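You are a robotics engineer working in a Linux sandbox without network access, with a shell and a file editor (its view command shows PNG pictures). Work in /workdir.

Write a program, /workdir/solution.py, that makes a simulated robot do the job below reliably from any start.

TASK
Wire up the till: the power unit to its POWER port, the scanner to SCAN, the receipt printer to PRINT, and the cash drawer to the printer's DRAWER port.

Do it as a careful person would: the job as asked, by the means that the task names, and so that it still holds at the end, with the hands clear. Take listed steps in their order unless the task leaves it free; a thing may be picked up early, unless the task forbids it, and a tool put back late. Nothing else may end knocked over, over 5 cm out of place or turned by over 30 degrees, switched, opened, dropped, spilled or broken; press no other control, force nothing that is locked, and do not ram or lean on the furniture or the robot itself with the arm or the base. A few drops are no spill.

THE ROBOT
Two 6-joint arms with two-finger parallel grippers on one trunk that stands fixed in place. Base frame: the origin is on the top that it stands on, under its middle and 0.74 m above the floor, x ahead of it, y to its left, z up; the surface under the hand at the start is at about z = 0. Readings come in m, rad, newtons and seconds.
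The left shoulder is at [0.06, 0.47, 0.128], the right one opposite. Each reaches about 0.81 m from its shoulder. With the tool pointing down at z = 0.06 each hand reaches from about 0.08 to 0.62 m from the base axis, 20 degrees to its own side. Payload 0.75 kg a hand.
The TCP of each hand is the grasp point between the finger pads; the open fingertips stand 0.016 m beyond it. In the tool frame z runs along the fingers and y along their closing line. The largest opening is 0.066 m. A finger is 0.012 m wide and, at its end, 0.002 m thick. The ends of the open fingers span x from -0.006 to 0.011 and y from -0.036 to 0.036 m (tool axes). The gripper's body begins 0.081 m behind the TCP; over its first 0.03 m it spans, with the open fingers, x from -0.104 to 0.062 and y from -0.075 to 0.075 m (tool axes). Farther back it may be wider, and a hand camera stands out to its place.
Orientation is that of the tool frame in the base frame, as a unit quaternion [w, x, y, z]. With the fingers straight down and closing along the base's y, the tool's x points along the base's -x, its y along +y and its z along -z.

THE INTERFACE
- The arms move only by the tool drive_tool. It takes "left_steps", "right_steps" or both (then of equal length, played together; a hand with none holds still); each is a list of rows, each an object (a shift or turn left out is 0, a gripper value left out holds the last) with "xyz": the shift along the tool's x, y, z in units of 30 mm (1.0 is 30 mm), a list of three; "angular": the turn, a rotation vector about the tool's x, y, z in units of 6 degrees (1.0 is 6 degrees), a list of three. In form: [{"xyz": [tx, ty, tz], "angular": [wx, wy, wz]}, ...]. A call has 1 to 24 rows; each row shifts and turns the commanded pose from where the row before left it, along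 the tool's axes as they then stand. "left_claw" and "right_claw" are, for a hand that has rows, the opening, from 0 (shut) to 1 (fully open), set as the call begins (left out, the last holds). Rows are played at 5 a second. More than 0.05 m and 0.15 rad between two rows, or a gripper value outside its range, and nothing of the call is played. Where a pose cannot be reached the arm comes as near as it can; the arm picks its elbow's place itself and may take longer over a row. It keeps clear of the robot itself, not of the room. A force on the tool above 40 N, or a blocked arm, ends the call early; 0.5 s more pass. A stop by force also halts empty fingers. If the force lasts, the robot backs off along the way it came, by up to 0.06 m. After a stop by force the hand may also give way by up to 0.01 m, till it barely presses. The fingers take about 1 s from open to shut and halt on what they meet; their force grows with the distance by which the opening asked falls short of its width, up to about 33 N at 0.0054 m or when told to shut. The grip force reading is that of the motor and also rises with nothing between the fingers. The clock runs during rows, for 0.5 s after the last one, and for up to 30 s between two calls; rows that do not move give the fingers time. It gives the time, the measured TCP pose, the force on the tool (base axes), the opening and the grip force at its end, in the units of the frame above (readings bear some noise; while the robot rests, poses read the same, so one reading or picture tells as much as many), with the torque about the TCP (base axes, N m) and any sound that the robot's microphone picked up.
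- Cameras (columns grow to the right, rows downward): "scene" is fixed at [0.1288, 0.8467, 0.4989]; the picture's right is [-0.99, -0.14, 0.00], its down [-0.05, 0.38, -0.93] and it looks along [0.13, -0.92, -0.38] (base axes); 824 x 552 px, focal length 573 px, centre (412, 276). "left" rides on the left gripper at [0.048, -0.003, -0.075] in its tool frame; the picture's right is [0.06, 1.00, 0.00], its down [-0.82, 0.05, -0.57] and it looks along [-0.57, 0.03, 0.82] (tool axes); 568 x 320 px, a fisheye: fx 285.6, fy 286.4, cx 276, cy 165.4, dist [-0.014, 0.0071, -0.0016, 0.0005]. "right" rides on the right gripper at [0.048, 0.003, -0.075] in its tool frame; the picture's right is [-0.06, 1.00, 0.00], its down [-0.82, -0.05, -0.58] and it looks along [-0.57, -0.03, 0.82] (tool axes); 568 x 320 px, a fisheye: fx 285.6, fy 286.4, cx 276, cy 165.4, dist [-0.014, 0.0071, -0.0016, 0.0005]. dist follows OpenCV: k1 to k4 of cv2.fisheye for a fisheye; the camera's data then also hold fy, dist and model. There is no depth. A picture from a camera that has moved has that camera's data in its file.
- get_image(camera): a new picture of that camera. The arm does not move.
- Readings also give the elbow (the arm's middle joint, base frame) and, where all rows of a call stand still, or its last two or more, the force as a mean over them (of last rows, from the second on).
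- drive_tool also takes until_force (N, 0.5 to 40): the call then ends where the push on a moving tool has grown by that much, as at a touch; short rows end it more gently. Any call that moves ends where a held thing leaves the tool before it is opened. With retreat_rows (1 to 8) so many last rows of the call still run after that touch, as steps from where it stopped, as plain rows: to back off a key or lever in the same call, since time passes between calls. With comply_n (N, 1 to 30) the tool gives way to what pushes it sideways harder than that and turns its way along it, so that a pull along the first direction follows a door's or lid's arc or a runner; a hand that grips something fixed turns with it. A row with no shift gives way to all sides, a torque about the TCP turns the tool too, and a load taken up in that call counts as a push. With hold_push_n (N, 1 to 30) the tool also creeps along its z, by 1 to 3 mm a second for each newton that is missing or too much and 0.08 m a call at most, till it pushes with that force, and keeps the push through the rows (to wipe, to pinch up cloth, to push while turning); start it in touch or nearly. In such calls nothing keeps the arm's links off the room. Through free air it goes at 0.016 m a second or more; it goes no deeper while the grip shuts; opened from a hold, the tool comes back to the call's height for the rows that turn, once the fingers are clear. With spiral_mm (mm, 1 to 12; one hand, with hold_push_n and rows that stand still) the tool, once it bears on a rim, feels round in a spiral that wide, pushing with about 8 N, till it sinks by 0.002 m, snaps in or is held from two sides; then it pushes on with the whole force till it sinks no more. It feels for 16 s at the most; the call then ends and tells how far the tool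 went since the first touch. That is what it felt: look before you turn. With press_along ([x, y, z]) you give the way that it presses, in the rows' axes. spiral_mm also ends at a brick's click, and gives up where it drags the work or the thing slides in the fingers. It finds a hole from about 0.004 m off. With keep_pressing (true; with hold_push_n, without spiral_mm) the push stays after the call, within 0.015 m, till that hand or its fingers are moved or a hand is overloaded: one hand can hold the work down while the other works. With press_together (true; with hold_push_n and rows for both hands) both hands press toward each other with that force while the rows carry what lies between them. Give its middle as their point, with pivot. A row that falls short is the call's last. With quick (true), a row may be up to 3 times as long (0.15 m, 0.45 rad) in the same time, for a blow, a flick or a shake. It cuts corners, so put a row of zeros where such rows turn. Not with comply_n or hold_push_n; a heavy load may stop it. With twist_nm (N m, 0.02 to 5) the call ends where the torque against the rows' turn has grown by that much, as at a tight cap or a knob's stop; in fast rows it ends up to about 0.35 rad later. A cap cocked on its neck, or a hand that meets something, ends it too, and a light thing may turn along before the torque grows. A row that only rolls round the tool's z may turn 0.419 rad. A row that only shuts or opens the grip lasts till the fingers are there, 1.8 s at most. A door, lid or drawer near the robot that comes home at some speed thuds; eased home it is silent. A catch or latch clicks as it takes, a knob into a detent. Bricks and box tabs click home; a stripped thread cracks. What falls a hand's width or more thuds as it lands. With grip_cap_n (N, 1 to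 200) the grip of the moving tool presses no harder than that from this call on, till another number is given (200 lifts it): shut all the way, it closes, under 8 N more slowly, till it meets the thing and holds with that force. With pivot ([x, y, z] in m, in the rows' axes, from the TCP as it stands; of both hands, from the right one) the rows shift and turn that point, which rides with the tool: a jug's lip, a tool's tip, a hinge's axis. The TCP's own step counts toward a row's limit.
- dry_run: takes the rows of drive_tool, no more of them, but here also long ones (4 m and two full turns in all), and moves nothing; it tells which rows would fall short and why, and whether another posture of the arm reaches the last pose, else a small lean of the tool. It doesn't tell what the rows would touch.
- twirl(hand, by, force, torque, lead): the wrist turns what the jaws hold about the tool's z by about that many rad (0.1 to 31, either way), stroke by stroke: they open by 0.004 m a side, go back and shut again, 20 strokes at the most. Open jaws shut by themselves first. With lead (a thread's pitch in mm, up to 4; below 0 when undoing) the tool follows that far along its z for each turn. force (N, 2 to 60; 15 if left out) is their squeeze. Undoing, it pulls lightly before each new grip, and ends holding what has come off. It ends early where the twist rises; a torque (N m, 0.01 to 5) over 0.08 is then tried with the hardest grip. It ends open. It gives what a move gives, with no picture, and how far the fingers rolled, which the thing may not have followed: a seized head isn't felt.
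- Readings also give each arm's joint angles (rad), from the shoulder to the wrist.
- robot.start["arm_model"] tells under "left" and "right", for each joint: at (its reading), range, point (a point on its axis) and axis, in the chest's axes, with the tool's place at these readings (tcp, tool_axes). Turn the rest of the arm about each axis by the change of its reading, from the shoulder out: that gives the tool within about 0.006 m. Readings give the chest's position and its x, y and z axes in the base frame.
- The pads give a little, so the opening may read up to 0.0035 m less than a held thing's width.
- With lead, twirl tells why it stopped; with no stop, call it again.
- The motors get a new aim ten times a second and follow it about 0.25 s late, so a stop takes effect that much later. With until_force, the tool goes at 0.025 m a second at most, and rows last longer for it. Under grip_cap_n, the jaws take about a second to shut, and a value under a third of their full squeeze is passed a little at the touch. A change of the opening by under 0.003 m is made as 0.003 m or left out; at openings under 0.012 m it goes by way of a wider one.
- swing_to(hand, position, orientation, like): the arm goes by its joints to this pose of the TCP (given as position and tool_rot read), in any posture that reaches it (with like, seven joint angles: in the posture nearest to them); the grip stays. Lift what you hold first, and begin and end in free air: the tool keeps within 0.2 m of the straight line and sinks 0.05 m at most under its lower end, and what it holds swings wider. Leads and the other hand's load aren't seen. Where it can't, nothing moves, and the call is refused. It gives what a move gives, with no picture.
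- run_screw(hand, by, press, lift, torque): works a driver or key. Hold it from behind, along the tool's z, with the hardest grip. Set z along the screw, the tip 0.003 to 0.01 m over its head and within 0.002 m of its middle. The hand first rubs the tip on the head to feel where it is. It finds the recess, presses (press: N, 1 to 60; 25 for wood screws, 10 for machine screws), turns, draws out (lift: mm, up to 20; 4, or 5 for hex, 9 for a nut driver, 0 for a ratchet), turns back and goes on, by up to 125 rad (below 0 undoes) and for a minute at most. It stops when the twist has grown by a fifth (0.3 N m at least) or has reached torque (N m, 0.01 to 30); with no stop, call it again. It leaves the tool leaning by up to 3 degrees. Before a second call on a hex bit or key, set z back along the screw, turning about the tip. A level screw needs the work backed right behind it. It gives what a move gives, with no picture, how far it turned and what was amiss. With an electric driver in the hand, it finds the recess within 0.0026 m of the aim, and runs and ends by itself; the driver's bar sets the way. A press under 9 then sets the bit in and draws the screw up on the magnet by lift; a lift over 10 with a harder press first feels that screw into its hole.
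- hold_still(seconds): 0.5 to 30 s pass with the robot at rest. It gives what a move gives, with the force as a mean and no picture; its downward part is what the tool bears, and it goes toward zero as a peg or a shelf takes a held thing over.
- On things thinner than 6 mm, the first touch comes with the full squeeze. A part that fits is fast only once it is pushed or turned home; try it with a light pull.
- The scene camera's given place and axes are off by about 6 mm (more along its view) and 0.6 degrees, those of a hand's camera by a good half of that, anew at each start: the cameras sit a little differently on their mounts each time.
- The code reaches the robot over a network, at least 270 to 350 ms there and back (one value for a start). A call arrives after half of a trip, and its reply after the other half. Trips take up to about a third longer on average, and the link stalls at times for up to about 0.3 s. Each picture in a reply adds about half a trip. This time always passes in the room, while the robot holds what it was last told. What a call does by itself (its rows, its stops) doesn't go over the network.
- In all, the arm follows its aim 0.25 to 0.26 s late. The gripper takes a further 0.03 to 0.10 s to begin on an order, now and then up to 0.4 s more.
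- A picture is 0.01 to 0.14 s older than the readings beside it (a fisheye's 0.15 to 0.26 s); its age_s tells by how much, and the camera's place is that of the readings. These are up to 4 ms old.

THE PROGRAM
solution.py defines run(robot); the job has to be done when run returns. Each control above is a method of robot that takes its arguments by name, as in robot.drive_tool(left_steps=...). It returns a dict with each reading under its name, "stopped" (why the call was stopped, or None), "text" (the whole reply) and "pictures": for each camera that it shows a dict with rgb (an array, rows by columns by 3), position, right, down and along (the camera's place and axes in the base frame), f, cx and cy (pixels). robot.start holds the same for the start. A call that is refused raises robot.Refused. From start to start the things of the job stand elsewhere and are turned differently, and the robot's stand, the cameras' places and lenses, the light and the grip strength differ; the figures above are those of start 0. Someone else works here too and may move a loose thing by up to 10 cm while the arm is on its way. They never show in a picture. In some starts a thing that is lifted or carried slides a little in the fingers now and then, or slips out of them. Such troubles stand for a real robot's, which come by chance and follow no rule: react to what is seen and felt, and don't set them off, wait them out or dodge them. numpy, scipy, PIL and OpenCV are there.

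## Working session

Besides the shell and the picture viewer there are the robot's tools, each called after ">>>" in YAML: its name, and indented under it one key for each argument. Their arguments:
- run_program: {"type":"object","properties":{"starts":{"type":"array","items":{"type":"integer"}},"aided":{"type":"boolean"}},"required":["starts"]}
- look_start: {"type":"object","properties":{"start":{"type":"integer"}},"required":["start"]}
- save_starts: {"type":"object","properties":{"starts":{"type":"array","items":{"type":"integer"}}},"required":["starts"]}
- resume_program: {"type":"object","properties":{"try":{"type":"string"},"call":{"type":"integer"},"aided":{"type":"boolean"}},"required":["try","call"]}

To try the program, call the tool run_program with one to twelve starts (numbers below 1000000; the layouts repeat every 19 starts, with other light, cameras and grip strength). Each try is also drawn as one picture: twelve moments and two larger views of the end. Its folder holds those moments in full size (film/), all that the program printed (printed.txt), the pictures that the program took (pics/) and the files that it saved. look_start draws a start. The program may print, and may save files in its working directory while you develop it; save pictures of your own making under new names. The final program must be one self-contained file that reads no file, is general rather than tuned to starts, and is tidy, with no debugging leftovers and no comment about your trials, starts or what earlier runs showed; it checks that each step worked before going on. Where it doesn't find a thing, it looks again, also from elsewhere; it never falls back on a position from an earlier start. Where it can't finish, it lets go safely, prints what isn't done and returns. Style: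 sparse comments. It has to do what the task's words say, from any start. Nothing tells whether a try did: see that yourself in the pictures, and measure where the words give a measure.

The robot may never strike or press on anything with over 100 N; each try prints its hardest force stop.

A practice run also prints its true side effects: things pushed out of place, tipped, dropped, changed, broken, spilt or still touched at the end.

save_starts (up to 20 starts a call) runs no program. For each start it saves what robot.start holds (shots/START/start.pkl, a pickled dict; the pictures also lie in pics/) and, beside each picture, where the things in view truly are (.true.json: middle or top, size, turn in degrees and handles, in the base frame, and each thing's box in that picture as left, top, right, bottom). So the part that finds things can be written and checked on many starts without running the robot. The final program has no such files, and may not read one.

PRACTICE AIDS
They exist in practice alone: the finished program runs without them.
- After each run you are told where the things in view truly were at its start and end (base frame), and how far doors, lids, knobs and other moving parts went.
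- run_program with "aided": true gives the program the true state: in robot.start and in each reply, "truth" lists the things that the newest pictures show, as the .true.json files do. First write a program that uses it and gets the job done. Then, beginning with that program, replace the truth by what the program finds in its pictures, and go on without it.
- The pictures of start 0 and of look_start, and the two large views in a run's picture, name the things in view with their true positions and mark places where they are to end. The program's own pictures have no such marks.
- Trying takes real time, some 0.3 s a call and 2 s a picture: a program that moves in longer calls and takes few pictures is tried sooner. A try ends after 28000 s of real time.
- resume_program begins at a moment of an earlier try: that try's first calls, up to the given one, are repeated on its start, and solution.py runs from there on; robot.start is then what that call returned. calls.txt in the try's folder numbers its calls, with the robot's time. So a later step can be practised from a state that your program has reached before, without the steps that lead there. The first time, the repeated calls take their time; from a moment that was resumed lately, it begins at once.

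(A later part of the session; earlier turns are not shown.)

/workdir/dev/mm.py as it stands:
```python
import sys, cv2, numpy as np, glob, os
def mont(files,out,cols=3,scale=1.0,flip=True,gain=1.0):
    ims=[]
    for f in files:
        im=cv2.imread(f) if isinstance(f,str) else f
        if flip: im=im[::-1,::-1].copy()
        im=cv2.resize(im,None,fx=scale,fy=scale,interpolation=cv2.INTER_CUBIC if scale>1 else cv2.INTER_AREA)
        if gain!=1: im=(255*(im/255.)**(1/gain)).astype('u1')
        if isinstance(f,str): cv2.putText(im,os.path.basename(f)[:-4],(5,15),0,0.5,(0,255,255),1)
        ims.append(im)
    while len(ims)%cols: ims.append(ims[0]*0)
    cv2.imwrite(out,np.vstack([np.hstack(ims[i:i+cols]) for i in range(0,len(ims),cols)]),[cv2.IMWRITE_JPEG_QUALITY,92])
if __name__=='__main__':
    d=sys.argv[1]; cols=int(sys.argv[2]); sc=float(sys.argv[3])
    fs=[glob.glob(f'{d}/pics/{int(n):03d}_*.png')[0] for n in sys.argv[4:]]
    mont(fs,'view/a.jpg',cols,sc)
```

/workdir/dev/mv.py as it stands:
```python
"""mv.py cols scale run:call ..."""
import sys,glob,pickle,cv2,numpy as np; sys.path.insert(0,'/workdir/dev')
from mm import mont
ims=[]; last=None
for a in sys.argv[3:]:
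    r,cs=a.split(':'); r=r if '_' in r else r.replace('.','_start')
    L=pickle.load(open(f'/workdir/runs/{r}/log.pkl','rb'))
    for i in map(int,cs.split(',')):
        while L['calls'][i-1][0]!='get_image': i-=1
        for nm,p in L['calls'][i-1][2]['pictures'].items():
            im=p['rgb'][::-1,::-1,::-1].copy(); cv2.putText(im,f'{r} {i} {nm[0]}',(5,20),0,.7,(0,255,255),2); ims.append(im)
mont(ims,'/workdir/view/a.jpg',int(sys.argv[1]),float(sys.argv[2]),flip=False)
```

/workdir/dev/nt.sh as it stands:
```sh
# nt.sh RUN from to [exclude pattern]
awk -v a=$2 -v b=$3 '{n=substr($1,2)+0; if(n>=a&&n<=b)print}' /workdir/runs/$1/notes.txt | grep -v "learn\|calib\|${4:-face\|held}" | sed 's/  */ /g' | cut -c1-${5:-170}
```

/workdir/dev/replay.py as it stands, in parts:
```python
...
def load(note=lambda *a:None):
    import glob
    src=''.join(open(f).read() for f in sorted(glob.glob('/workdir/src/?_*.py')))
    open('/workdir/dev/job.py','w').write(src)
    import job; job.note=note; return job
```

>>> run_program:
  starts: [103,105,108,109,111,114,118,155,119,120,121,125]

```text
start 103: the program ran to its end; ended at 601 s after 348 calls; force stops 0; side effects: none; picture: runs/032_start103/film.png
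truly, at the start (base frame, m): red lead middle [0.33, 0.148, 0.003]; red plug middle [0.311, 0.371, 0.008], turned 5.0 degrees; red plug middle [0.349, -0.076, 0.008], turned -175.0 degrees; yellow lead middle [0.287, -0.169, 0.003]; yellow plug middle [0.28, 0.057, 0.008], turned 2.0 degrees; yellow plug middle [0.294, -0.395, 0.008], turned -178.0 degrees; blue lead middle [0.25, 0.024, 0.003]; blue plug middle [0.203, 0.243, 0.008], turned 12.0 degrees; blue plug middle [0.297, -0.195, 0.008], turned -168.0 degrees; black lead middle [0.185, -0.11, 0.003]; black plug middle [0.179, 0.114, 0.008], turned 2.0 degrees; black plug middle [0.191, -0.334, 0.008], turned -178.0 degrees
truly, at the end (base frame, m): red lead middle [0.263, 0.26, 0.014]; red plug middle [0.367, 0.385, 0.032], turned -90.0 degrees; red plug middle [0.367, 0.145, 0.032], turned -90.0 degrees; yellow lead middle [0.251, -0.243, 0.015]; yellow plug middle [0.369, -0.168, 0.033], turned -90.0 degrees; yellow plug middle [0.369, -0.3, 0.032], turned -90.0 degrees; blue lead middle [0.255, 0.167, 0.016]; blue plug middle [0.367, 0.27, 0.032], turned -89.0 degrees; blue plug middle [0.367, 0.075, 0.033], turned -90.0 degrees; black lead middle [0.251, -0.058, 0.015]; black plug middle [0.367, 0.005, 0.032], turned -89.0 degrees; black plug middle [0.367, -0.102, 0.032], turned -89.0 degrees; front fence middle [0.338, 0.594, 0.029], turned 0.0 degrees; price ticket middle [0.213, 0.66, 0.03], turned -90.0 degrees; price ticket middle [0.263, 0.66, 0.03], turned -90.0 degrees; lane divider middle [0.368, 0.642, 0.038], turned -90.0 degrees
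All four leads are plugged in.
cpu 56 real 776

start 105: the program ran to its end; ended at 790 s after 412 calls; force stops 0; side effects: none; picture: runs/032_start105/film.png
truly, at the start (base frame, m): red lead middle [0.323, 0.064, 0.003]; red plug middle [0.306, 0.288, 0.008], turned 4.0 degrees; red plug middle [0.34, -0.16, 0.008], turned -176.0 degrees; yellow lead middle [0.267, -0.075, 0.003]; yellow plug middle [0.289, 0.15, 0.008], turned -5.0 degrees; yellow plug middle [0.246, -0.3, 0.008], turned 175.0 degrees; blue lead middle [0.191, 0.011, 0.003]; blue plug middle [0.147, 0.23, 0.008], turned 11.0 degrees; blue plug middle [0.236, -0.209, 0.008], turned -169.0 degrees; black lead middle [0.109, -0.02, 0.003]; black plug middle [0.05, 0.196, 0.008], turned 15.0 degrees; black plug middle [0.168, -0.236, 0.008], turned -165.0 degrees
truly, at the end (base frame, m): red lead middle [0.263, 0.26, 0.014]; red plug middle [0.367, 0.385, 0.032], turned -90.0 degrees; red plug middle [0.367, 0.145, 0.032], turned -90.0 degrees; yellow lead middle [0.25, -0.242, 0.015]; yellow plug middle [0.368, -0.168, 0.032], turned -90.0 degrees; yellow plug middle [0.368, -0.3, 0.032], turned -91.0 degrees; blue lead middle [0.257, 0.163, 0.017]; blue plug middle [0.367, 0.27, 0.032], turned -90.0 degrees; blue plug middle [0.367, 0.075, 0.032], turned -90.0 degrees; black lead middle [0.251, -0.053, 0.015]; black plug middle [0.367, 0.005, 0.032], turned -90.0 degrees; black plug middle [0.367, -0.102, 0.032], turned -89.0 degrees; front fence middle [0.338, 0.594, 0.029], turned 0.0 degrees; price ticket middle [0.263, 0.66, 0.03], turned -90.0 degrees; price ticket middle [0.213, 0.66, 0.03], turned -90.0 degrees; lane divider middle [0.368, 0.642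, 0.038], turned -90.0 degrees
[272] TROUBLE the plug is not where it was seen
All four leads are plugged in.
cpu 77 real 927

start 108: the program ran to its end; ended at 786 s after 422 calls; force stops 0; side effects: none; picture: runs/032_start108/film.png
truly, at the start (base frame, m): red lead middle [0.326, 0.162, 0.004]; red plug middle [0.35, 0.386, 0.008], turned -8.0 degrees; red plug middle [0.3, -0.061, 0.011], turned 171.0 degrees; yellow lead middle [0.264, -0.127, 0.004]; yellow plug middle [0.305, 0.095, 0.008], turned -15.0 degrees; yellow plug middle [0.251, -0.352, 0.008], turned -179.0 degrees; blue lead middle [0.283, 0.094, 0.003]; blue plug middle [0.257, 0.316, 0.008], turned 7.0 degrees; blue plug middle [0.312, -0.128, 0.008], turned -174.0 degrees; black lead middle [0.269, -0.159, 0.004]; black plug middle [0.245, 0.064, 0.008], turned 6.0 degrees; black plug middle [0.301, -0.38, 0.008], turned -173.0 degrees
truly, at the end (base frame, m): red lead middle [0.263, 0.261, 0.015]; red plug middle [0.367, 0.385, 0.033], turned -90.0 degrees; red plug middle [0.367, 0.145, 0.032], turned -90.0 degrees; yellow lead middle [0.25, -0.235, 0.014]; yellow plug middle [0.369, -0.168, 0.032], turned -90.0 degrees; yellow plug middle [0.369, -0.3, 0.032], turned -90.0 degrees; blue lead middle [0.26, 0.158, 0.011]; blue plug middle [0.367, 0.27, 0.032], turned -90.0 degrees; blue plug middle [0.367, 0.075, 0.032], turned -89.0 degrees; black lead middle [0.256, -0.06, 0.015]; black plug middle [0.367, 0.005, 0.032], turned -90.0 degrees; black plug middle [0.367, -0.103, 0.032], turned -89.0 degrees
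[47] TROUBLE the fingers do not hold the plug alone and squarely
[268] TROUBLE the fingers do not hold the plug alone and squarely
[361] TROUBLE the fingers do not hold the plug alone and squarely
All four leads are plugged in.
cpu 80 real 1030

start 109: the program ran to its end; ended at 681 s after 369 calls; force stops 0; side effects: none; picture: runs/032_start109/film.png
truly, at the start (base frame, m): red lead middle [0.314, 0.227, 0.003]; red plug middle [0.314, 0.452, 0.008], turned -1.0 degrees; red plug middle [0.308, 0.003, 0.008], turned 173.0 degrees; yellow lead middle [0.247, -0.18, 0.003]; yellow plug middle [0.251, 0.046, 0.008], turned -1.0 degrees; yellow plug middle [0.243, -0.406, 0.008], turned 179.0 degrees; blue lead middle [0.305, 0.102, 0.003]; blue plug middle [0.266, 0.323, 0.008], turned 10.0 degrees; blue plug middle [0.348, -0.118, 0.008], turned -169.0 degrees; black lead middle [0.119, -0.025, 0.003]; black plug middle [0.145, 0.197, 0.008], turned -7.0 degrees; black plug middle [0.092, -0.248, 0.008], turned 173.0 degrees
truly, at the end (base frame, m): red lead middle [0.263, 0.262, 0.015]; red plug middle [0.367, 0.385, 0.032], turned -90.0 degrees; red plug middle [0.367, 0.145, 0.032], turned -90.0 degrees; yellow lead middle [0.251, -0.243, 0.015]; yellow plug middle [0.369, -0.168, 0.032], turned -90.0 degrees; yellow plug middle [0.369, -0.3, 0.032], turned -90.0 degrees; blue lead middle [0.255, 0.169, 0.014]; blue plug middle [0.367, 0.27, 0.032], turned -90.0 degrees; blue plug middle [0.367, 0.075, 0.033], turned -90.0 degrees; black lead middle [0.251, -0.056, 0.015]; black plug middle [0.367, 0.005, 0.032], turned -89.0 degrees; black plug middle [0.367, -0.102, 0.032], turned -89.0 degrees
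All four leads are plugged in.
cpu 61 real 850

start 111: the program ran to its end; ended at 737 s after 409 calls; force stops 0; side effects: none; picture: runs/032_start111/film.png
truly, at the start (base frame, m): red lead middle [0.315, 0.228, 0.003]; red plug middle [0.278, 0.449, 0.008], turned 10.0 degrees; red plug middle [0.353, 0.007, 0.008], turned -170.0 degrees; yellow lead middle [0.271, -0.097, 0.003]; yellow plug middle [0.286, 0.128, 0.008], turned -4.0 degrees; yellow plug middle [0.256, -0.323, 0.008], turned 176.0 degrees; blue lead middle [0.256, 0.001, 0.003]; blue plug middle [0.276, 0.224, 0.008], turned -5.0 degrees; blue plug middle [0.238, -0.222, 0.008], turned 175.0 degrees; black lead middle [0.152, -0.057, 0.003]; black plug middle [0.136, 0.166, 0.008], turned 4.0 degrees; black plug middle [0.167, -0.281, 0.008], turned -176.0 degrees
truly, at the end (base frame, m): red lead middle [0.263, 0.259, 0.015]; red plug middle [0.367, 0.385, 0.032], turned -90.0 degrees; red plug middle [0.367, 0.145, 0.032], turned -90.0 degrees; yellow lead middle [0.251, -0.243, 0.015]; yellow plug middle [0.369, -0.168, 0.032], turned -90.0 degrees; yellow plug middle [0.369, -0.3, 0.032], turned -90.0 degrees; blue lead middle [0.256, 0.166, 0.015]; blue plug middle [0.367, 0.27, 0.032], turned -90.0 degrees; blue plug middle [0.367, 0.075, 0.032], turned -90.0 degrees; black lead middle [0.251, -0.055, 0.016]; black plug middle [0.367, 0.005, 0.033], turned -89.0 degrees; black plug middle [0.367, -0.102, 0.032], turned -89.0 degrees; front fence middle [0.338, 0.594, 0.029], turned 0.0 degrees; fittings block middle [0.338, 0.642, 0.01], turned -90.0 degrees
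[84] TROUBLE the fingers do not hold the plug alone and squarely
[121] TROUBLE the fingers do not hold the plug alone and squarely
All four leads are plugged in.
cpu 73 real 907

start 114: the program ran to its end; ended at 665 s after 379 calls; force stops 0; side effects: none; picture: runs/032_start114/film.png
truly, at the start (base frame, m): red lead middle [0.338, 0.09, 0.003]; red plug middle [0.338, 0.315, 0.008], turned 0.0 degrees; red plug middle [0.332, -0.134, 0.008], turned 176.0 degrees; yellow lead middle [0.334, -0.257, 0.003]; yellow plug middle [0.35, -0.033, 0.008], turned 3.0 degrees; yellow plug middle [0.308, -0.481, 0.008], turned 175.0 degrees; blue lead middle [0.259, -0.041, 0.003]; blue plug middle [0.225, 0.18, 0.008], turned 9.0 degrees; blue plug middle [0.295, -0.262, 0.008], turned -171.0 degrees; black lead middle [0.178, -0.15, 0.003]; black plug middle [0.15, 0.072, 0.008], turned 7.0 degrees; black plug middle [0.205, -0.372, 0.008], turned -173.0 degrees
truly, at the end (base frame, m): red lead middle [0.263, 0.261, 0.014]; red plug middle [0.367, 0.385, 0.032], turned -90.0 degrees; red plug middle [0.367, 0.145, 0.032], turned -90.0 degrees; yellow lead middle [0.251, -0.232, 0.016]; yellow plug middle [0.369, -0.168, 0.032], turned -90.0 degrees; yellow plug middle [0.369, -0.3, 0.032], turned -90.0 degrees; blue lead middle [0.255, 0.169, 0.015]; blue plug middle [0.367, 0.27, 0.032], turned -90.0 degrees; blue plug middle [0.367, 0.075, 0.033], turned -90.0 degrees; black lead middle [0.263, -0.085, 0.015]; black plug middle [0.367, 0.005, 0.032], turned -90.0 degrees; black plug middle [0.367, -0.103, 0.032], turned -89.0 degrees
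All four leads are plugged in.
cpu 62 real 879

start 118: the program ran to its end; ended at 735 s after 400 calls; force stops 0; side effects: none; picture: runs/032_start118/film.png
truly, at the start (base frame, m): red lead middle [0.335, 0.177, 0.003]; red plug middle [0.333, 0.402, 0.008], turned 0.0 degrees; red plug middle [0.336, -0.047, 0.008], turned -180.0 degrees; yellow lead middle [0.259, -0.18, 0.003]; yellow plug middle [0.271, 0.045, 0.008], turned -3.0 degrees; yellow plug middle [0.246, -0.406, 0.008], turned 177.0 degrees; blue lead middle [0.305, -0.038, 0.003]; blue plug middle [0.272, 0.183, 0.008], turned 9.0 degrees; blue plug middle [0.339, -0.26, 0.008], turned -171.0 degrees; black lead middle [0.119, -0.025, 0.003]; black plug middle [0.161, 0.195, 0.008], turned -11.0 degrees; black plug middle [0.076, -0.245, 0.008], turned 169.0 degrees; front fence middle [0.338, 0.544, 0.029], turned 0.0 degrees; lane divider middle [0.368, 0.592, 0.038], turned -90.0 degrees; price ticket middle [0.263, 0.61, 0.03], turned -90.0 degrees; lane divider middle [0.368, 0.64, 0.038], turned -90.0 degrees
truly, at the end (base frame, m): red lead middle [0.267, 0.204, 0.015]; red plug middle [0.367, 0.335, 0.032], turned -90.0 degrees; red plug middle [0.367, 0.095, 0.032], turned -90.0 degrees; yellow lead middle [0.251, -0.293, 0.015]; yellow plug middle [0.369, -0.218, 0.032], turned -90.0 degrees; yellow plug middle [0.369, -0.35, 0.032], turned -90.0 degrees; blue lead middle [0.255, 0.12, 0.015]; blue plug middle [0.367, 0.22, 0.032], turned -90.0 degrees; blue plug middle [0.367, 0.025, 0.033], turned -90.0 degrees; black lead middle [0.251, -0.104, 0.015]; black plug middle [0.366, -0.045, 0.032], turned -89.0 degrees; black plug middle [0.366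, -0.152, 0.033], turned -90.0 degrees; front fence middle [0.338, 0.544, 0.029], turned 0.0 degrees; price ticket middle [0.213, 0.61, 0.03], turned -90.0 degrees; price ticket middle [0.263, 0.61, 0.03], turned -90.0 degrees; lane divider middle [0.368, 0.592, 0.038], turned -90.0 degrees
[207] TROUBLE the fingers do not hold the plug alone and squarely
All four leads are plugged in.
cpu 64 real 871

start 155: the program ran to its end; ended at 1851 s after 1189 calls; force stops 1, the hardest at 40 N; side effects: wj yellow lead a is still touched; wj black lead is still touched; picture: runs/032_start155/film.png
truly, at the start (base frame, m): red lead middle [0.236, 0.061, 0.003]; red plug middle [0.255, 0.284, 0.008], turned -5.0 degrees; red plug middle [0.216, -0.163, 0.008], turned 175.0 degrees; yellow lead middle [0.154, -0.087, 0.003]; yellow plug middle [0.163, 0.139, 0.008], turned -2.0 degrees; yellow plug middle [0.145, -0.312, 0.008], turned 178.0 degrees; blue lead middle [0.111, 0.109, 0.003]; blue plug middle [0.153, 0.329, 0.008], turned -12.0 degrees; blue plug middle [0.082, -0.112, 0.008], turned 174.0 degrees; black lead middle [0.043, -0.118, 0.003]; black plug middle [0.075, 0.104, 0.008], turned -8.0 degrees; black plug middle [0.012, -0.34, 0.008], turned 172.0 degrees
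truly, at the end (base frame, m): red lead middle [0.164, 0.261, 0.014]; red plug middle [0.267, 0.385, 0.032], turned -90.0 degrees; red plug middle [0.267, 0.145, 0.032], turned -90.0 degrees; yellow lead middle [0.141, -0.18, 0.012]; yellow plug middle [0.208, -0.013, 0.025], turned -63.0 degrees; yellow plug middle [0.269, -0.3, 0.032], turned -91.0 degrees; blue lead middle [0.165, 0.143, 0.016]; blue plug middle [0.267, 0.27, 0.032], turned -89.0 degrees; blue plug middle [0.267, 0.074, 0.032], turned -89.0 degrees; black lead middle [0.155, -0.081, 0.021]; black plug middle [0.267, 0.005, 0.032], turned -89.0 degrees; black plug middle [0.266, -0.102, 0.032], turned -89.0 degrees; front fence middle [0.238, 0.594, 0.029], turned 0.0 degrees; lane divider middle [0.268, 0.642, 0.038], turned -90.0 degrees; fittings block middle [0.238, 0.642, 0.01], turned -90.0 degrees; price ticket middle [0.163, 0.66, 0.03], turned -90.0 degrees
[58] TROUBLE the fingers do not hold the plug alone and squarely
[167] TROUBLE the fingers do not hold the plug alone and squarely
[195] TROUBLE the fingers do not hold the plug alone and squarely
[372] TROUBLE the fingers did not get down
[720] TROUBLE no loose black plug was found
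[759] TROUBLE the plug is not where it was seen
[811] TROUBLE no loose black plug was found
[837] TROUBLE stopped in row 1 (right hand): the force on the tool passed its limit at 40 
[889] TROUBLE no loose black plug was found
[928] TROUBLE the plug is not where it was seen
[1115] TROUBLE the fingers do not hold the plug alone and squarely
[1134] TROUBLE the fingers do not hold the plug alone and squarely
[1171] TROUBLE the fingers do not hold the plug alone and squarely
[1189] TROUBLE the fingers do not hold the plug alone and squarely
aborted
cpu 262 real 1961

start 119: the program ran to its end; ended at 657 s after 363 calls; force stops 0; side effects: none; picture: runs/032_start119/film.png
truly, at the start (base frame, m): red lead middle [0.3, 0.099, 0.003]; red plug middle [0.276, 0.322, 0.008], turned 6.0 degrees; red plug middle [0.324, -0.124, 0.008], turned -174.0 degrees; yellow lead middle [0.178, -0.158, 0.004]; yellow plug middle [0.128, 0.062, 0.008], turned 9.0 degrees; yellow plug middle [0.237, -0.376, 0.008], turned -166.0 degrees; blue lead middle [0.228, 0.016, 0.003]; blue plug middle [0.248, 0.239, 0.008], turned -5.0 degrees; blue plug middle [0.21, -0.207, 0.008], turned 175.0 degrees; black lead middle [0.18, -0.043, 0.003]; black plug middle [0.191, 0.178, 0.008], turned 2.0 degrees; black plug middle [0.169, -0.261, 0.008], turned -168.0 degrees
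truly, at the end (base frame, m): red lead middle [0.263, 0.261, 0.015]; red plug middle [0.367, 0.385, 0.032], turned -90.0 degrees; red plug middle [0.367, 0.145, 0.032], turned -90.0 degrees; yellow lead middle [0.251, -0.234, 0.014]; yellow plug middle [0.369, -0.168, 0.032], turned -90.0 degrees; yellow plug middle [0.369, -0.3, 0.032], turned -90.0 degrees; blue lead middle [0.255, 0.168, 0.014]; blue plug middle [0.367, 0.27, 0.032], turned -90.0 degrees; blue plug middle [0.367, 0.075, 0.032], turned -90.0 degrees; black lead middle [0.266, -0.088, 0.016]; black plug middle [0.367, 0.005, 0.032], turned -89.0 degrees; black plug middle [0.367, -0.102, 0.032], turned -89.0 degrees; front fence middle [0.338, 0.594, 0.029], turned 0.0 degrees; price ticket middle [0.213, 0.66, 0.03], turned -90.0 degrees; price ticket middle [0.263, 0.66, 0.03], turned -90.0 degrees; lane divider middle [0.368, 0.642, 0.038], turned -90.0 degrees
All four leads are plugged in.
cpu 55 real 848

start 120: the program ran to its end; ended at 765 s after 437 calls; force stops 0; side effects: none; picture: runs/032_start120/film.png
truly, at the start (base frame, m): red lead middle [0.275, 0.183, 0.003]; red plug middle [0.217, 0.399, 0.008], turned 15.0 degrees; red plug middle [0.332, -0.034, 0.008], turned -165.0 degrees; yellow lead middle [0.227, -0.199, 0.003]; yellow plug middle [0.249, 0.026, 0.008], turned -6.0 degrees; yellow plug middle [0.203, -0.423, 0.008], turned 174.0 degrees; blue lead middle [0.229, 0.01, 0.003]; blue plug middle [0.254, 0.233, 0.008], turned -5.0 degrees; blue plug middle [0.19, -0.21, 0.008], turned 165.0 degrees; black lead middle [0.128, -0.009, 0.003]; black plug middle [0.147, 0.214, 0.008], turned -5.0 degrees; black plug middle [0.109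, -0.232, 0.008], turned 175.0 degrees
truly, at the end (base frame, m): red lead middle [0.262, 0.261, 0.015]; red plug middle [0.366, 0.385, 0.032], turned -90.0 degrees; red plug middle [0.367, 0.145, 0.032], turned -90.0 degrees; yellow lead middle [0.251, -0.232, 0.015]; yellow plug middle [0.369, -0.168, 0.032], turned -90.0 degrees; yellow plug middle [0.369, -0.3, 0.032], turned -90.0 degrees; blue lead middle [0.255, 0.17, 0.014]; blue plug middle [0.367, 0.27, 0.032], turned -90.0 degrees; blue plug middle [0.367, 0.075, 0.032], turned -90.0 degrees; black lead middle [0.269, -0.079, 0.016]; black plug middle [0.366, 0.006, 0.031], turned -91.0 degrees; black plug middle [0.367, -0.102, 0.032], turned -89.0 degrees
[340] TROUBLE the fingers do not hold the plug alone and squarely
[359] TROUBLE the fingers do not hold the plug alone and squarely
All four leads are plugged in.
cpu 79 real 972

start 121: the program ran to its end; ended at 752 s after 409 calls; force stops 0; side effects: none; picture: runs/032_start121/film.png
truly, at the start (base frame, m): red lead middle [0.302, 0.125, 0.003]; red plug middle [0.305, 0.349, 0.008], turned -1.0 degrees; red plug middle [0.308, -0.098, 0.008], turned -174.0 degrees; yellow lead middle [0.294, -0.231, 0.003]; yellow plug middle [0.273, -0.006, 0.008], turned 3.0 degrees; yellow plug middle [0.316, -0.456, 0.008], turned -175.0 degrees; blue lead middle [0.245, 0.057, 0.003]; blue plug middle [0.245, 0.28, 0.008], turned 0.0 degrees; blue plug middle [0.246, -0.168, 0.008], turned -180.0 degrees; black lead middle [0.196, -0.119, 0.003]; black plug middle [0.19, 0.105, 0.008], turned 2.0 degrees; black plug middle [0.202, -0.343, 0.008], turned -178.0 degrees
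truly, at the end (base frame, m): red lead middle [0.263, 0.261, 0.014]; red plug middle [0.367, 0.385, 0.032], turned -90.0 degrees; red plug middle [0.367, 0.145, 0.032], turned -90.0 degrees; yellow lead middle [0.251, -0.234, 0.014]; yellow plug middle [0.369, -0.168, 0.032], turned -90.0 degrees; yellow plug middle [0.369, -0.3, 0.032], turned -90.0 degrees; blue lead middle [0.255, 0.171, 0.015]; blue plug middle [0.367, 0.27, 0.032], turned -90.0 degrees; blue plug middle [0.367, 0.075, 0.033], turned -90.0 degrees; black lead middle [0.265, -0.091, 0.017]; black plug middle [0.366, 0.004, 0.031], turned -86.0 degrees; black plug middle [0.367, -0.102, 0.032], turned -89.0 degrees; front fence middle [0.338, 0.594, 0.029], turned 0.0 degrees; lane divider middle [0.368, 0.642, 0.038], turned -90.0 degrees; fittings block middle [0.338, 0.642, 0.01], turned -90.0 degrees; lane divider middle [0.368, 0.69, 0.038], turned -90.0 degrees
[314] TROUBLE the fingers did not get down
[332] TROUBLE the fingers do not hold the plug alone and squarely
All four leads are plugged in.
cpu 76 real 959

start 125: the program ran to its end; ended at 647 s after 370 calls; force stops 0; side effects: none; picture: runs/032_start125/film.png
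truly, at the start (base frame, m): red lead middle [0.331, 0.162, 0.003]; red plug middle [0.341, 0.386, 0.008], turned -3.0 degrees; red plug middle [0.32, -0.062, 0.008], turned 177.0 degrees; yellow lead middle [0.284, -0.113, 0.003]; yellow plug middle [0.288, 0.109, 0.008], turned 7.0 degrees; yellow plug middle [0.289, -0.333, 0.008], turned -166.0 degrees; blue lead middle [0.224, 0.097, 0.003]; blue plug middle [0.288, 0.312, 0.008], turned -16.0 degrees; blue plug middle [0.161, -0.117, 0.008], turned 163.0 degrees; black lead middle [0.271, 0.009, 0.005]; black plug middle [0.216, 0.226, 0.008], turned 20.0 degrees; black plug middle [0.302, -0.212, 0.008], turned -177.0 degrees
truly, at the end (base frame, m): red lead middle [0.263, 0.259, 0.015]; red plug middle [0.367, 0.385, 0.032], turned -90.0 degrees; red plug middle [0.367, 0.145, 0.033], turned -90.0 degrees; yellow lead middle [0.252, -0.226, 0.014]; yellow plug middle [0.369, -0.168, 0.032], turned -90.0 degrees; yellow plug middle [0.369, -0.3, 0.032], turned -90.0 degrees; blue lead middle [0.281, 0.127, 0.019]; blue plug middle [0.367, 0.27, 0.032], turned -88.0 degrees; blue plug middle [0.367, 0.075, 0.032], turned -89.0 degrees; black lead middle [0.268, -0.068, 0.014]; black plug middle [0.367, 0.006, 0.032], turned -93.0 degrees; black plug middle [0.367, -0.103, 0.032], turned -89.0 degrees; front fence middle [0.338, 0.594, 0.029], turned 0.0 degrees; price ticket middle [0.263, 0.66, 0.03], turned -90.0 degrees; lane divider middle [0.368, 0.642, 0.038], turned -90.0 degrees; fittings block middle [0.338, 0.642, 0.01], turned -90.0 degrees
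All four leads are plugged in.
cpu 56 real 890
```

```bash
cd /workdir; rm -rf runs/032_*/pics; cd dev; X='face\|tip\|held\|descent\|press\|pulling\|port \|home\|gap'; sh nt.sh 032_start155 30 940 "$X" 190
```

```text
[43] options [(5.0, 'l', [0.252, 0.285], 86, 'OUT'), (18.9, 'r', [0.252, 0.285], 86, 'OUT'), (13.4, 'l', [0.213, -0.165], -94, 'POWER'), (20.3, 'r', [0.213, -0.165], -94, 'POWER')]
[49] grasp red OUT left [252.8 287.3 6.1] 85 3.839 [ 61. 32. -16.]
[52] hover [ 0.4 -0.7 0.9 0. 2.4 0.8] 0.9701
[58] hold 33 0 0.0162 0.001144
[58] TROUBLE the fingers do not hold the plug alone and squarely
[68] options [(6.0, 'l', [0.246, 0.286], 66, 'OUT'), (18.9, 'r', [0.246, 0.286], 66, 'OUT'), (13.2, 'l', [0.214, -0.161], -95, 'POWER'), (20.1, 'r', [0.214, -0.161], -95, 'POWER')]
[74] grasp red OUT left [246.8 287.3 5.8] 66.87 4.811 [66.9 32. -8. ]
[77] hover [ 2.2 -0. 0.3 14. -12.1 2.4] 0.9538
[83] hold 34 0 0.0162 0.003558
[110] options [(3.6, 'l', [0.198, -0.004], -83, 'POWER'), (10.9, 'r', [0.198, -0.004], -83, 'POWER')]
[114] grasp red POWER left [198.6 -3.2 5.7] -82.21 0.1248 [-82.2 32. 0. ]
[117] hover [ 1.3 1.8 0.2 1.5 -19.6 -3. ] 0.9531
[123] hold 33 0 0.0158 0.001294
[149] options [(4.5, 'l', [0.147, 0.331], 63, 'SCANNER'), (18.4, 'r', [0.147, 0.331], 63, 'SCANNER'), (8.3, 'l', [0.08, -0.11], -95, 'SCAN'), (10.8, 'r', [0.08, -0.11], -95, 'SCAN')]
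[157] grasp blue SCANNER left [148.2 330.7 5.9] 62.64 3.073 [62.6 32. 0. ]
[161] hover [ 0.9 0.2 2.6 -2.8 -7.6 2. ] 0.9048
[167] hold 32 0 0.0163 0.00319
[167] TROUBLE the fingers do not hold the plug alone and squarely
[174] options [(7.4, 'l', [0.144, 0.333], 67, 'SCANNER'), (18.5, 'r', [0.144, 0.333], 67, 'SCANNER'), (8.3, 'l', [0.08, -0.11], -95, 'SCAN'), (10.8, 'r', [0.08, -0.11], -95, 'SCAN')]
[182] grasp blue SCANNER left [144. 332.7 6.1] 66.12 6.735 [78.1 32. 0. ]
[185] detour 6.254 0
[189] hover [ 1.7 0.8 1. -0.6 13.7 2.1] 0.7778
[195] hold 30 0 0.0168 0.003139
[195] TROUBLE the fingers do not hold the plug alone and squarely
[202] options [(10.6, 'l', [0.138, 0.337], 73, 'SCANNER'), (18.6, 'r', [0.138, 0.337], 73, 'SCANNER'), (8.2, 'l', [0.08, -0.109], -92, 'SCAN'), (10.7, 'r', [0.08, -0.109], -92, 'SCAN')]
[209] grasp blue SCAN left [ 80.8 -109.3 5.5] -92.82 0.001258 [-92.8 32. 0. ]
[213] hover [ 0.9 1.7 -0.1 -14.9 -17.8 -1.9] 1
[219] hold 32 0 0.0158 0.00204
[243] options [(5.3, 'l', [0.152, 0.402], 67, 'SCANNER'), (18.2, 'r', [0.152, 0.402], 67, 'SCANNER')]
[301] grasp blue SCANNER left [152.8 403.1 5.9] 66.88 inf None
[353] detour inf 0
[353] pinch 2.143 0.04 [137.1 366.3 2. ] 66.88 [66.9 25. 0. ]
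[360] pinch 2.643 0.04 [137.1 366.3 2. ] 66.88 [66.9 35. -0. ]
[369] pull [131.6 254.6 7.5] 81.88
[372] TROUBLE the fingers did not get down
[377] options [(5.2, 'l', [0.152, 0.402], 67, 'SCANNER'), (18.2, 'r', [0.152, 0.402], 67, 'SCANNER')]
[435] grasp blue SCANNER left [152.9 403.1 5.9] 66.84 inf None
[487] detour inf 0
[487] pinch 4.055 0.04 [137.2 366.3 2. ] 66.84 [66.8 25. 0. ]
[494] pinch 4.272 0.04 [137.2 366.3 2. ] 66.84 [66.8 10. 16. ]
[503] pinch 4.663 0.04 [137.2 366.3 2. ] 66.84 [86.8 35. 0. ]
[503] pinch 4.887 0.04 [137.2 366.3 2. ] 66.84 [66.8 25. 8. ]
[512] pinch 4.891 0.12 [111.4 290.6 2. ] 66.84 [66.8 10. -0. ]
[516] pull [141. 273.7 7.5] 84.76
[531] options [(6.1, 'l', [0.112, 0.28], 78, 'SCANNER'), (18.0, 'r', [0.112, 0.28], 78, 'SCANNER')]
[537] grasp blue SCANNER left [111.9 279.7 10.1] 79.35 4.063 [67.3 32. 0. ]
[541] hover [ 1.5 -0. -0.2 16.4 -72.8 -7. ] 0.7154
[547] hold 31 0 0.0158 0.002202
[615] options [(6.4, 'l', [0.06, 0.107], 91, 'PRINT'), (5.2, 'r', [0.06, 0.107], 91, 'PRINT'), (20.3, 'l', [0.01, -0.337], -97, 'PRINTER'), (9.8, 'r', [0.01, -0.337], -97, 'PRINTER')]
[626] grasp black PRINT right [ 60. 109.7 6.9] 88.74 0.6667 [88.7 24. 0. ]
[630] hover [ 0.2 -0.1 0.3 -4.7 -8.3 0.3] 0.8085
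[636] hold 32 0 0.0158 0.001109
[720] TROUBLE no loose black plug was found
[759] options [(16.7, 'l', [0.01, -0.319], -107, 'PRINTER'), (6.4, 'r', [0.01, -0.319], -107, 'PRINTER')]
[759] TROUBLE the plug is not where it was seen
[811] TROUBLE no loose black plug was found
[816] options [(16.7, 'l', [0.012, -0.323], -108, 'PRINTER'), (10.5, 'r', [0.012, -0.323], -108, 'PRINTER')]
[825] grasp black PRINTER right [ 12. -322.4 5.5] -107.6 7.694 [-107.6 32. -24. ]
[828] detour 4.692 0
[833] hover [ 0.9 -1.1 0.9 -8.6 -5.5 -2.3] 0.6615
[837] TROUBLE stopped in row 1 (right hand): the force on the tool passed its limit at 40 N (the readings are from after the stop); the commanded pose is now the measured one
[889] TROUBLE no loose black plug was found
[928] options [(16.7, 'l', [-0.001, -0.314], -112, 'PRINTER'), (12.8, 'r', [-0.001, -0.314], -112, 'PRINTER')]
[928] TROUBLE the plug is not where it was seen
```

```bash
cd /workdir/dev; X='face\|tip\|held\|press\|pulling\|port \|home'; sh nt.sh 032_start155 825 840 "$X" 190;  sh nt.sh 032_start155 929 1200 "$X\|descent\|gap" 190; sed -n '830,840p' ../runs/032_start155/calls.txt | cut -c1-200; python3 mv.py 3 1 032.155:157,250,615,666,670,759,816,825,833
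```

```text
[825] grasp black PRINTER right [ 12. -322.4 5.5] -107.6 7.694 [-107.6 32. -24. ]
[828] detour 4.692 0
[833] hover [ 0.9 -1.1 0.9 -8.6 -5.5 -2.3] 0.6615
[836] descent [-1.7 0.5 0.8] [1.7 0.9 1.4]
[837] TROUBLE stopped in row 1 (right hand): the force on the tool passed its limit at 40 N (the readings are from after the stop); the commanded pose is now the measured one
[966] options [(16.7, 'l', [-0.001, -0.313], -111, 'PRINTER'), (13.9, 'r', [-0.001, -0.313], -111, 'PRINTER')]
[974] grasp black PRINTER right [ 1.2 -317.3 5.9] -111 14.38 [-111. 32. -24.]
[977] detour 10.92 0
[977] pinch 1.573 0.04 [ 16.3 -280.3 2. ] -116 [-116. 10. 0.]
[981] pull [ 20.1 -271. 7.5] -112.3
[1021] options [(14.3, 'l', [0.018, -0.273], -95, 'PRINTER'), (9.3, 'r', [0.018, -0.273], -95, 'PRINTER')]
[1028] grasp black PRINTER right [ 20.4 -273. 5.6] -91.06 5.176 [-91.1 32. -16. ]
[1029] detour 4.255 0
[1034] hover [ 0.5 -0.4 1.5 3.1 -6.1 -2.9] 0.4501
[1040] hold 36 0 0.0163 0.001908
[1063] options [(17.1, 'l', [0.16, 0.141], 88, 'DRAWER'), (10.0, 'r', [0.16, 0.141], 88, 'DRAWER'), (18.2, 'l', [0.143, -0.308], -92, 'LOCK'), (3.2, 'r', [0.143, -0.308], -92, 'LOCK')]
[1069] grasp yellow LOCK right [ 143.5 -311.9 4.3] -92.31 0.6667 [-92.3 24. 0. ]
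[1072] hover [-0.8 0.4 2.3 0.8 4.3 -2.6] 1
[1078] hold 34 0 0.0158 0.001489
[1101] options [(12.2, 'l', [0.159, 0.094], 83, 'DRAWER'), (5.6, 'r', [0.159, 0.094], 83, 'DRAWER')]
[1105] grasp yellow DRAWER right [160.7 97.5 5.4] 79.62 1.367 [79.6 32. 0. ]
[1108] hover [ -1. -0.2 1.6 -5.1 -31.4 -6. ] 0.9636
[1115] hold 19 0.2961 0.0158 0.003366
[1115] TROUBLE the fingers do not hold the plug alone and squarely
[1120] options [(15.7, 'l', [0.158, 0.093], 86, 'DRAWER'), (9.8, 'r', [0.158, 0.093], 86, 'DRAWER')]
[1124] grasp yellow DRAWER right [158.6 96.1 4.9] 85.33 4.862 [85.3 32. 0. ]
[1127] hover [ -0.8 -0.4 2. -2.3 -41.8 4.1] 0.9464
[1134] hold 22 0.2886 0.0158 0.0009228
[1134] TROUBLE the fingers do not hold the plug alone and squarely
[1139] options [(16.4, 'l', [0.157, 0.093], 87, 'DRAWER'), (13.7, 'r', [0.157, 0.093], 87, 'DRAWER')]
[1143] grasp yellow DRAWER right [157.6 95.2 4.5] 85.98 8.999 [86. 40. 0.]
[1143] detour 7.78 0
[1143] pinch 1.172 0.04 [154.8 55.3 2. ] 85.98 [86. 10. 0.]
[1145] pull [178.5 -12.8 7.5] 101
[1158] options [(13.2, 'l', [0.198, -0.01], 54, 'DRAWER'), (5.5, 'r', [0.198, -0.01], 54, 'DRAWER')]
[1162] grasp yellow DRAWER right [199.9 -8.7 5.6] 48.51 4.425 [24.5 32. 0. ]
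[1165] hover [-0.3 -1.6 1.2 10.8 5.4 9.3] 0.8125
[1171] hold 8 0.1744 0.0158 0
[1171] TROUBLE the fingers do not hold the plug alone and squarely
[1176] options [(15.5, 'l', [0.205, -0.01], 34, 'DRAWER'), (8.1, 'r', [0.205, -0.01], 34, 'DRAWER')]
[1180] grasp yellow DRAWER right [206.5 -10.1 6.1] 26.74 6.348 [26.7 32. 0. ]
[1180] detour 5.984 0
[1183] hover [ -1.3 -0.7 2.3 0.8 17.7 -17.4] 0.9206
[1189] hold 5 0.1244 0.0158 0
[1189] TROUBLE the fingers do not hold the plug alone and squarely
830 1133.7 s drive_tool
831 1139.4 s drive_tool
832 1145.0 s drive_tool
833 1145.4 s get_image
834 1147.2 s drive_tool
835 1148.7 s drive_tool
836 1150.3 s drive_tool
837 1151.5 s drive_tool
838 1153.1 s drive_tool
839 1154.9 s drive_tool
840 1159.4 s drive_tool
```

View /workdir/view/a.jpg

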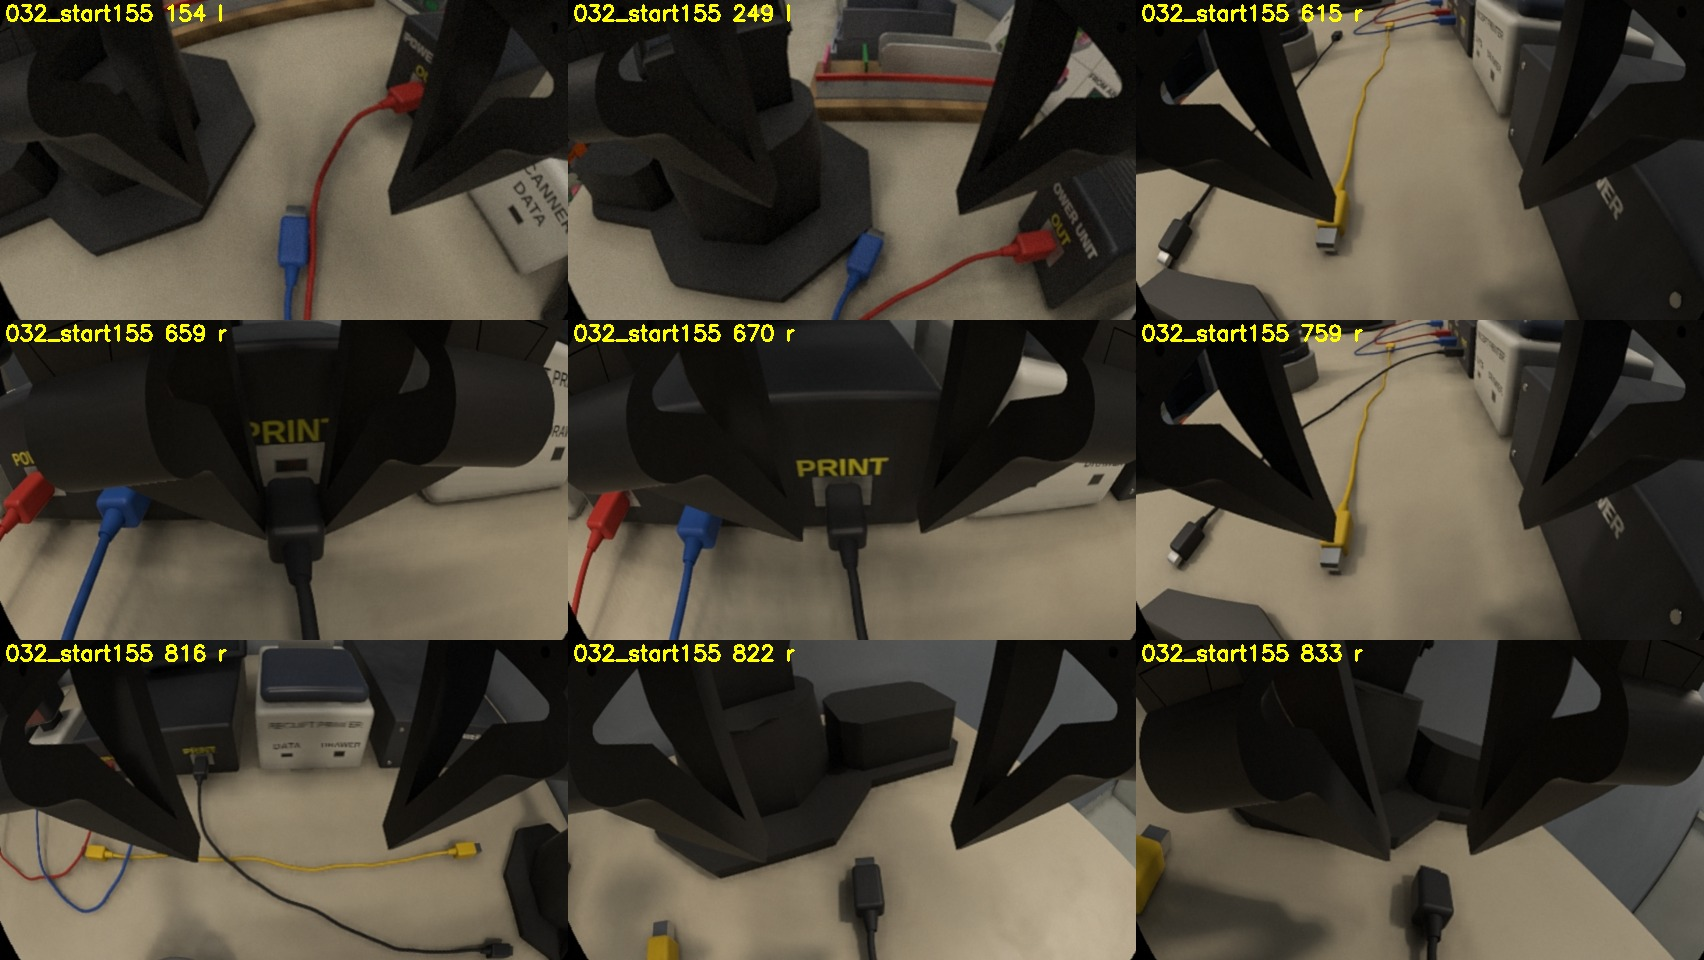

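View /workdir/runs/032_start155/film.png

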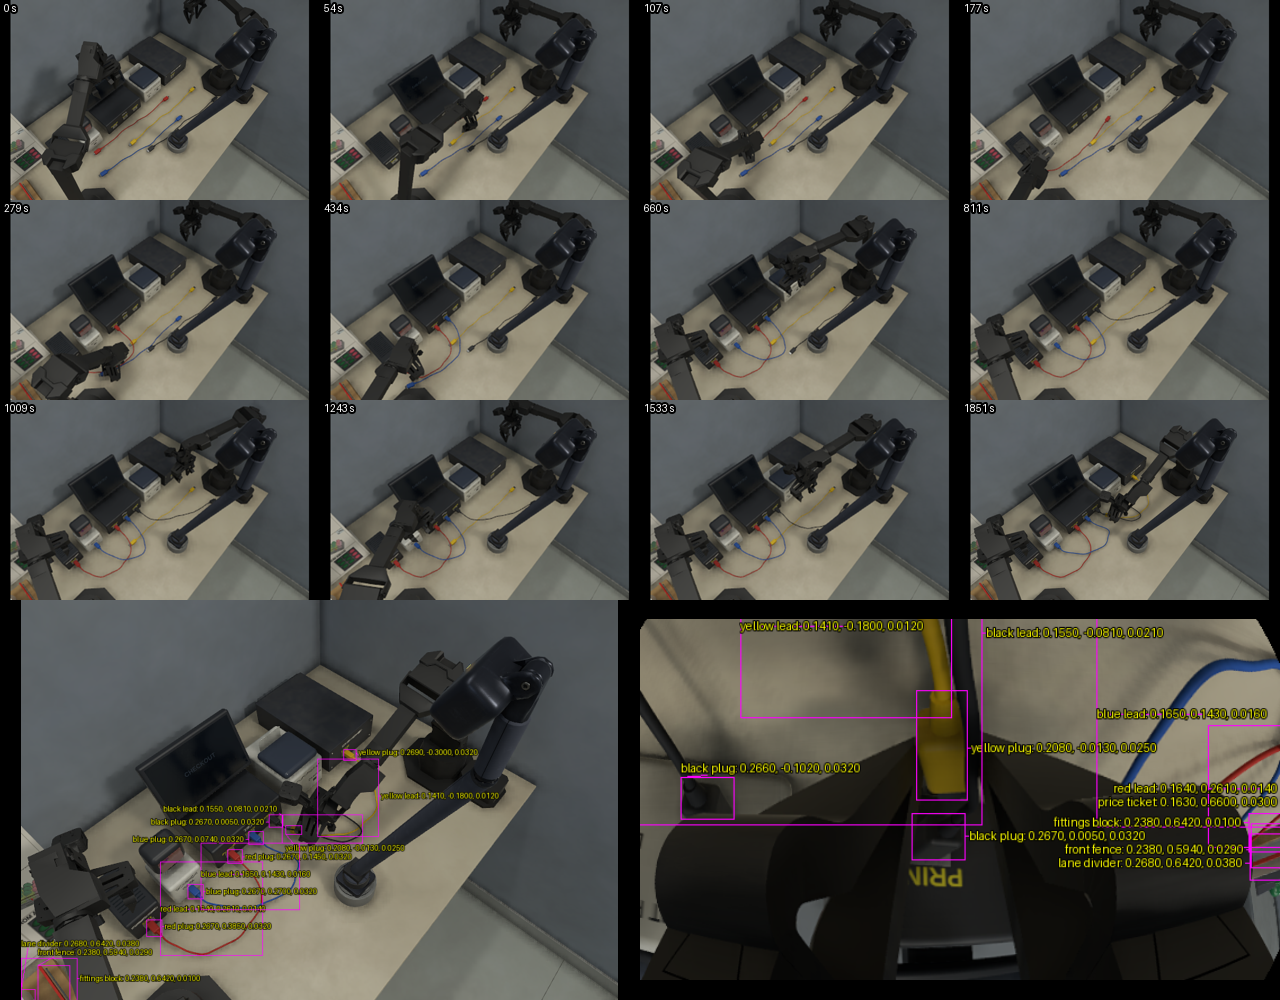

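```bash
cd /workdir/dev; python3 mv.py 3 1 032.155:1103,1105,1115,1160,1162,1165,1171,1180,1189; python3 - <<'E'
import pickle
L=pickle.load(open('/workdir/runs/032_start155/log.pkl','rb'))
for i in (836,837,838): r=L['calls'][i-1][2]; print(i,r['right_position'],r['right_ft_force'],r['right_finger_gap'],r['right_finger_force'],r['right_moment'])
E
```

```text
836 [0.0247, -0.3259, 0.0255] [1.7, 0.9, 1.4] 0.0269 0.0 [-0.05, 0.04, 0.05]
837 [0.0231, -0.3262, 0.0303] [1.7, -1.7, 16.0] 0.0082 0.0 [0.11, 0.05, -0.1]
838 [0.0251, -0.3248, 0.028] [-0.3, 0.3, 2.0] 0.0272 0.0 [0.0, 0.1, 0.01]
```

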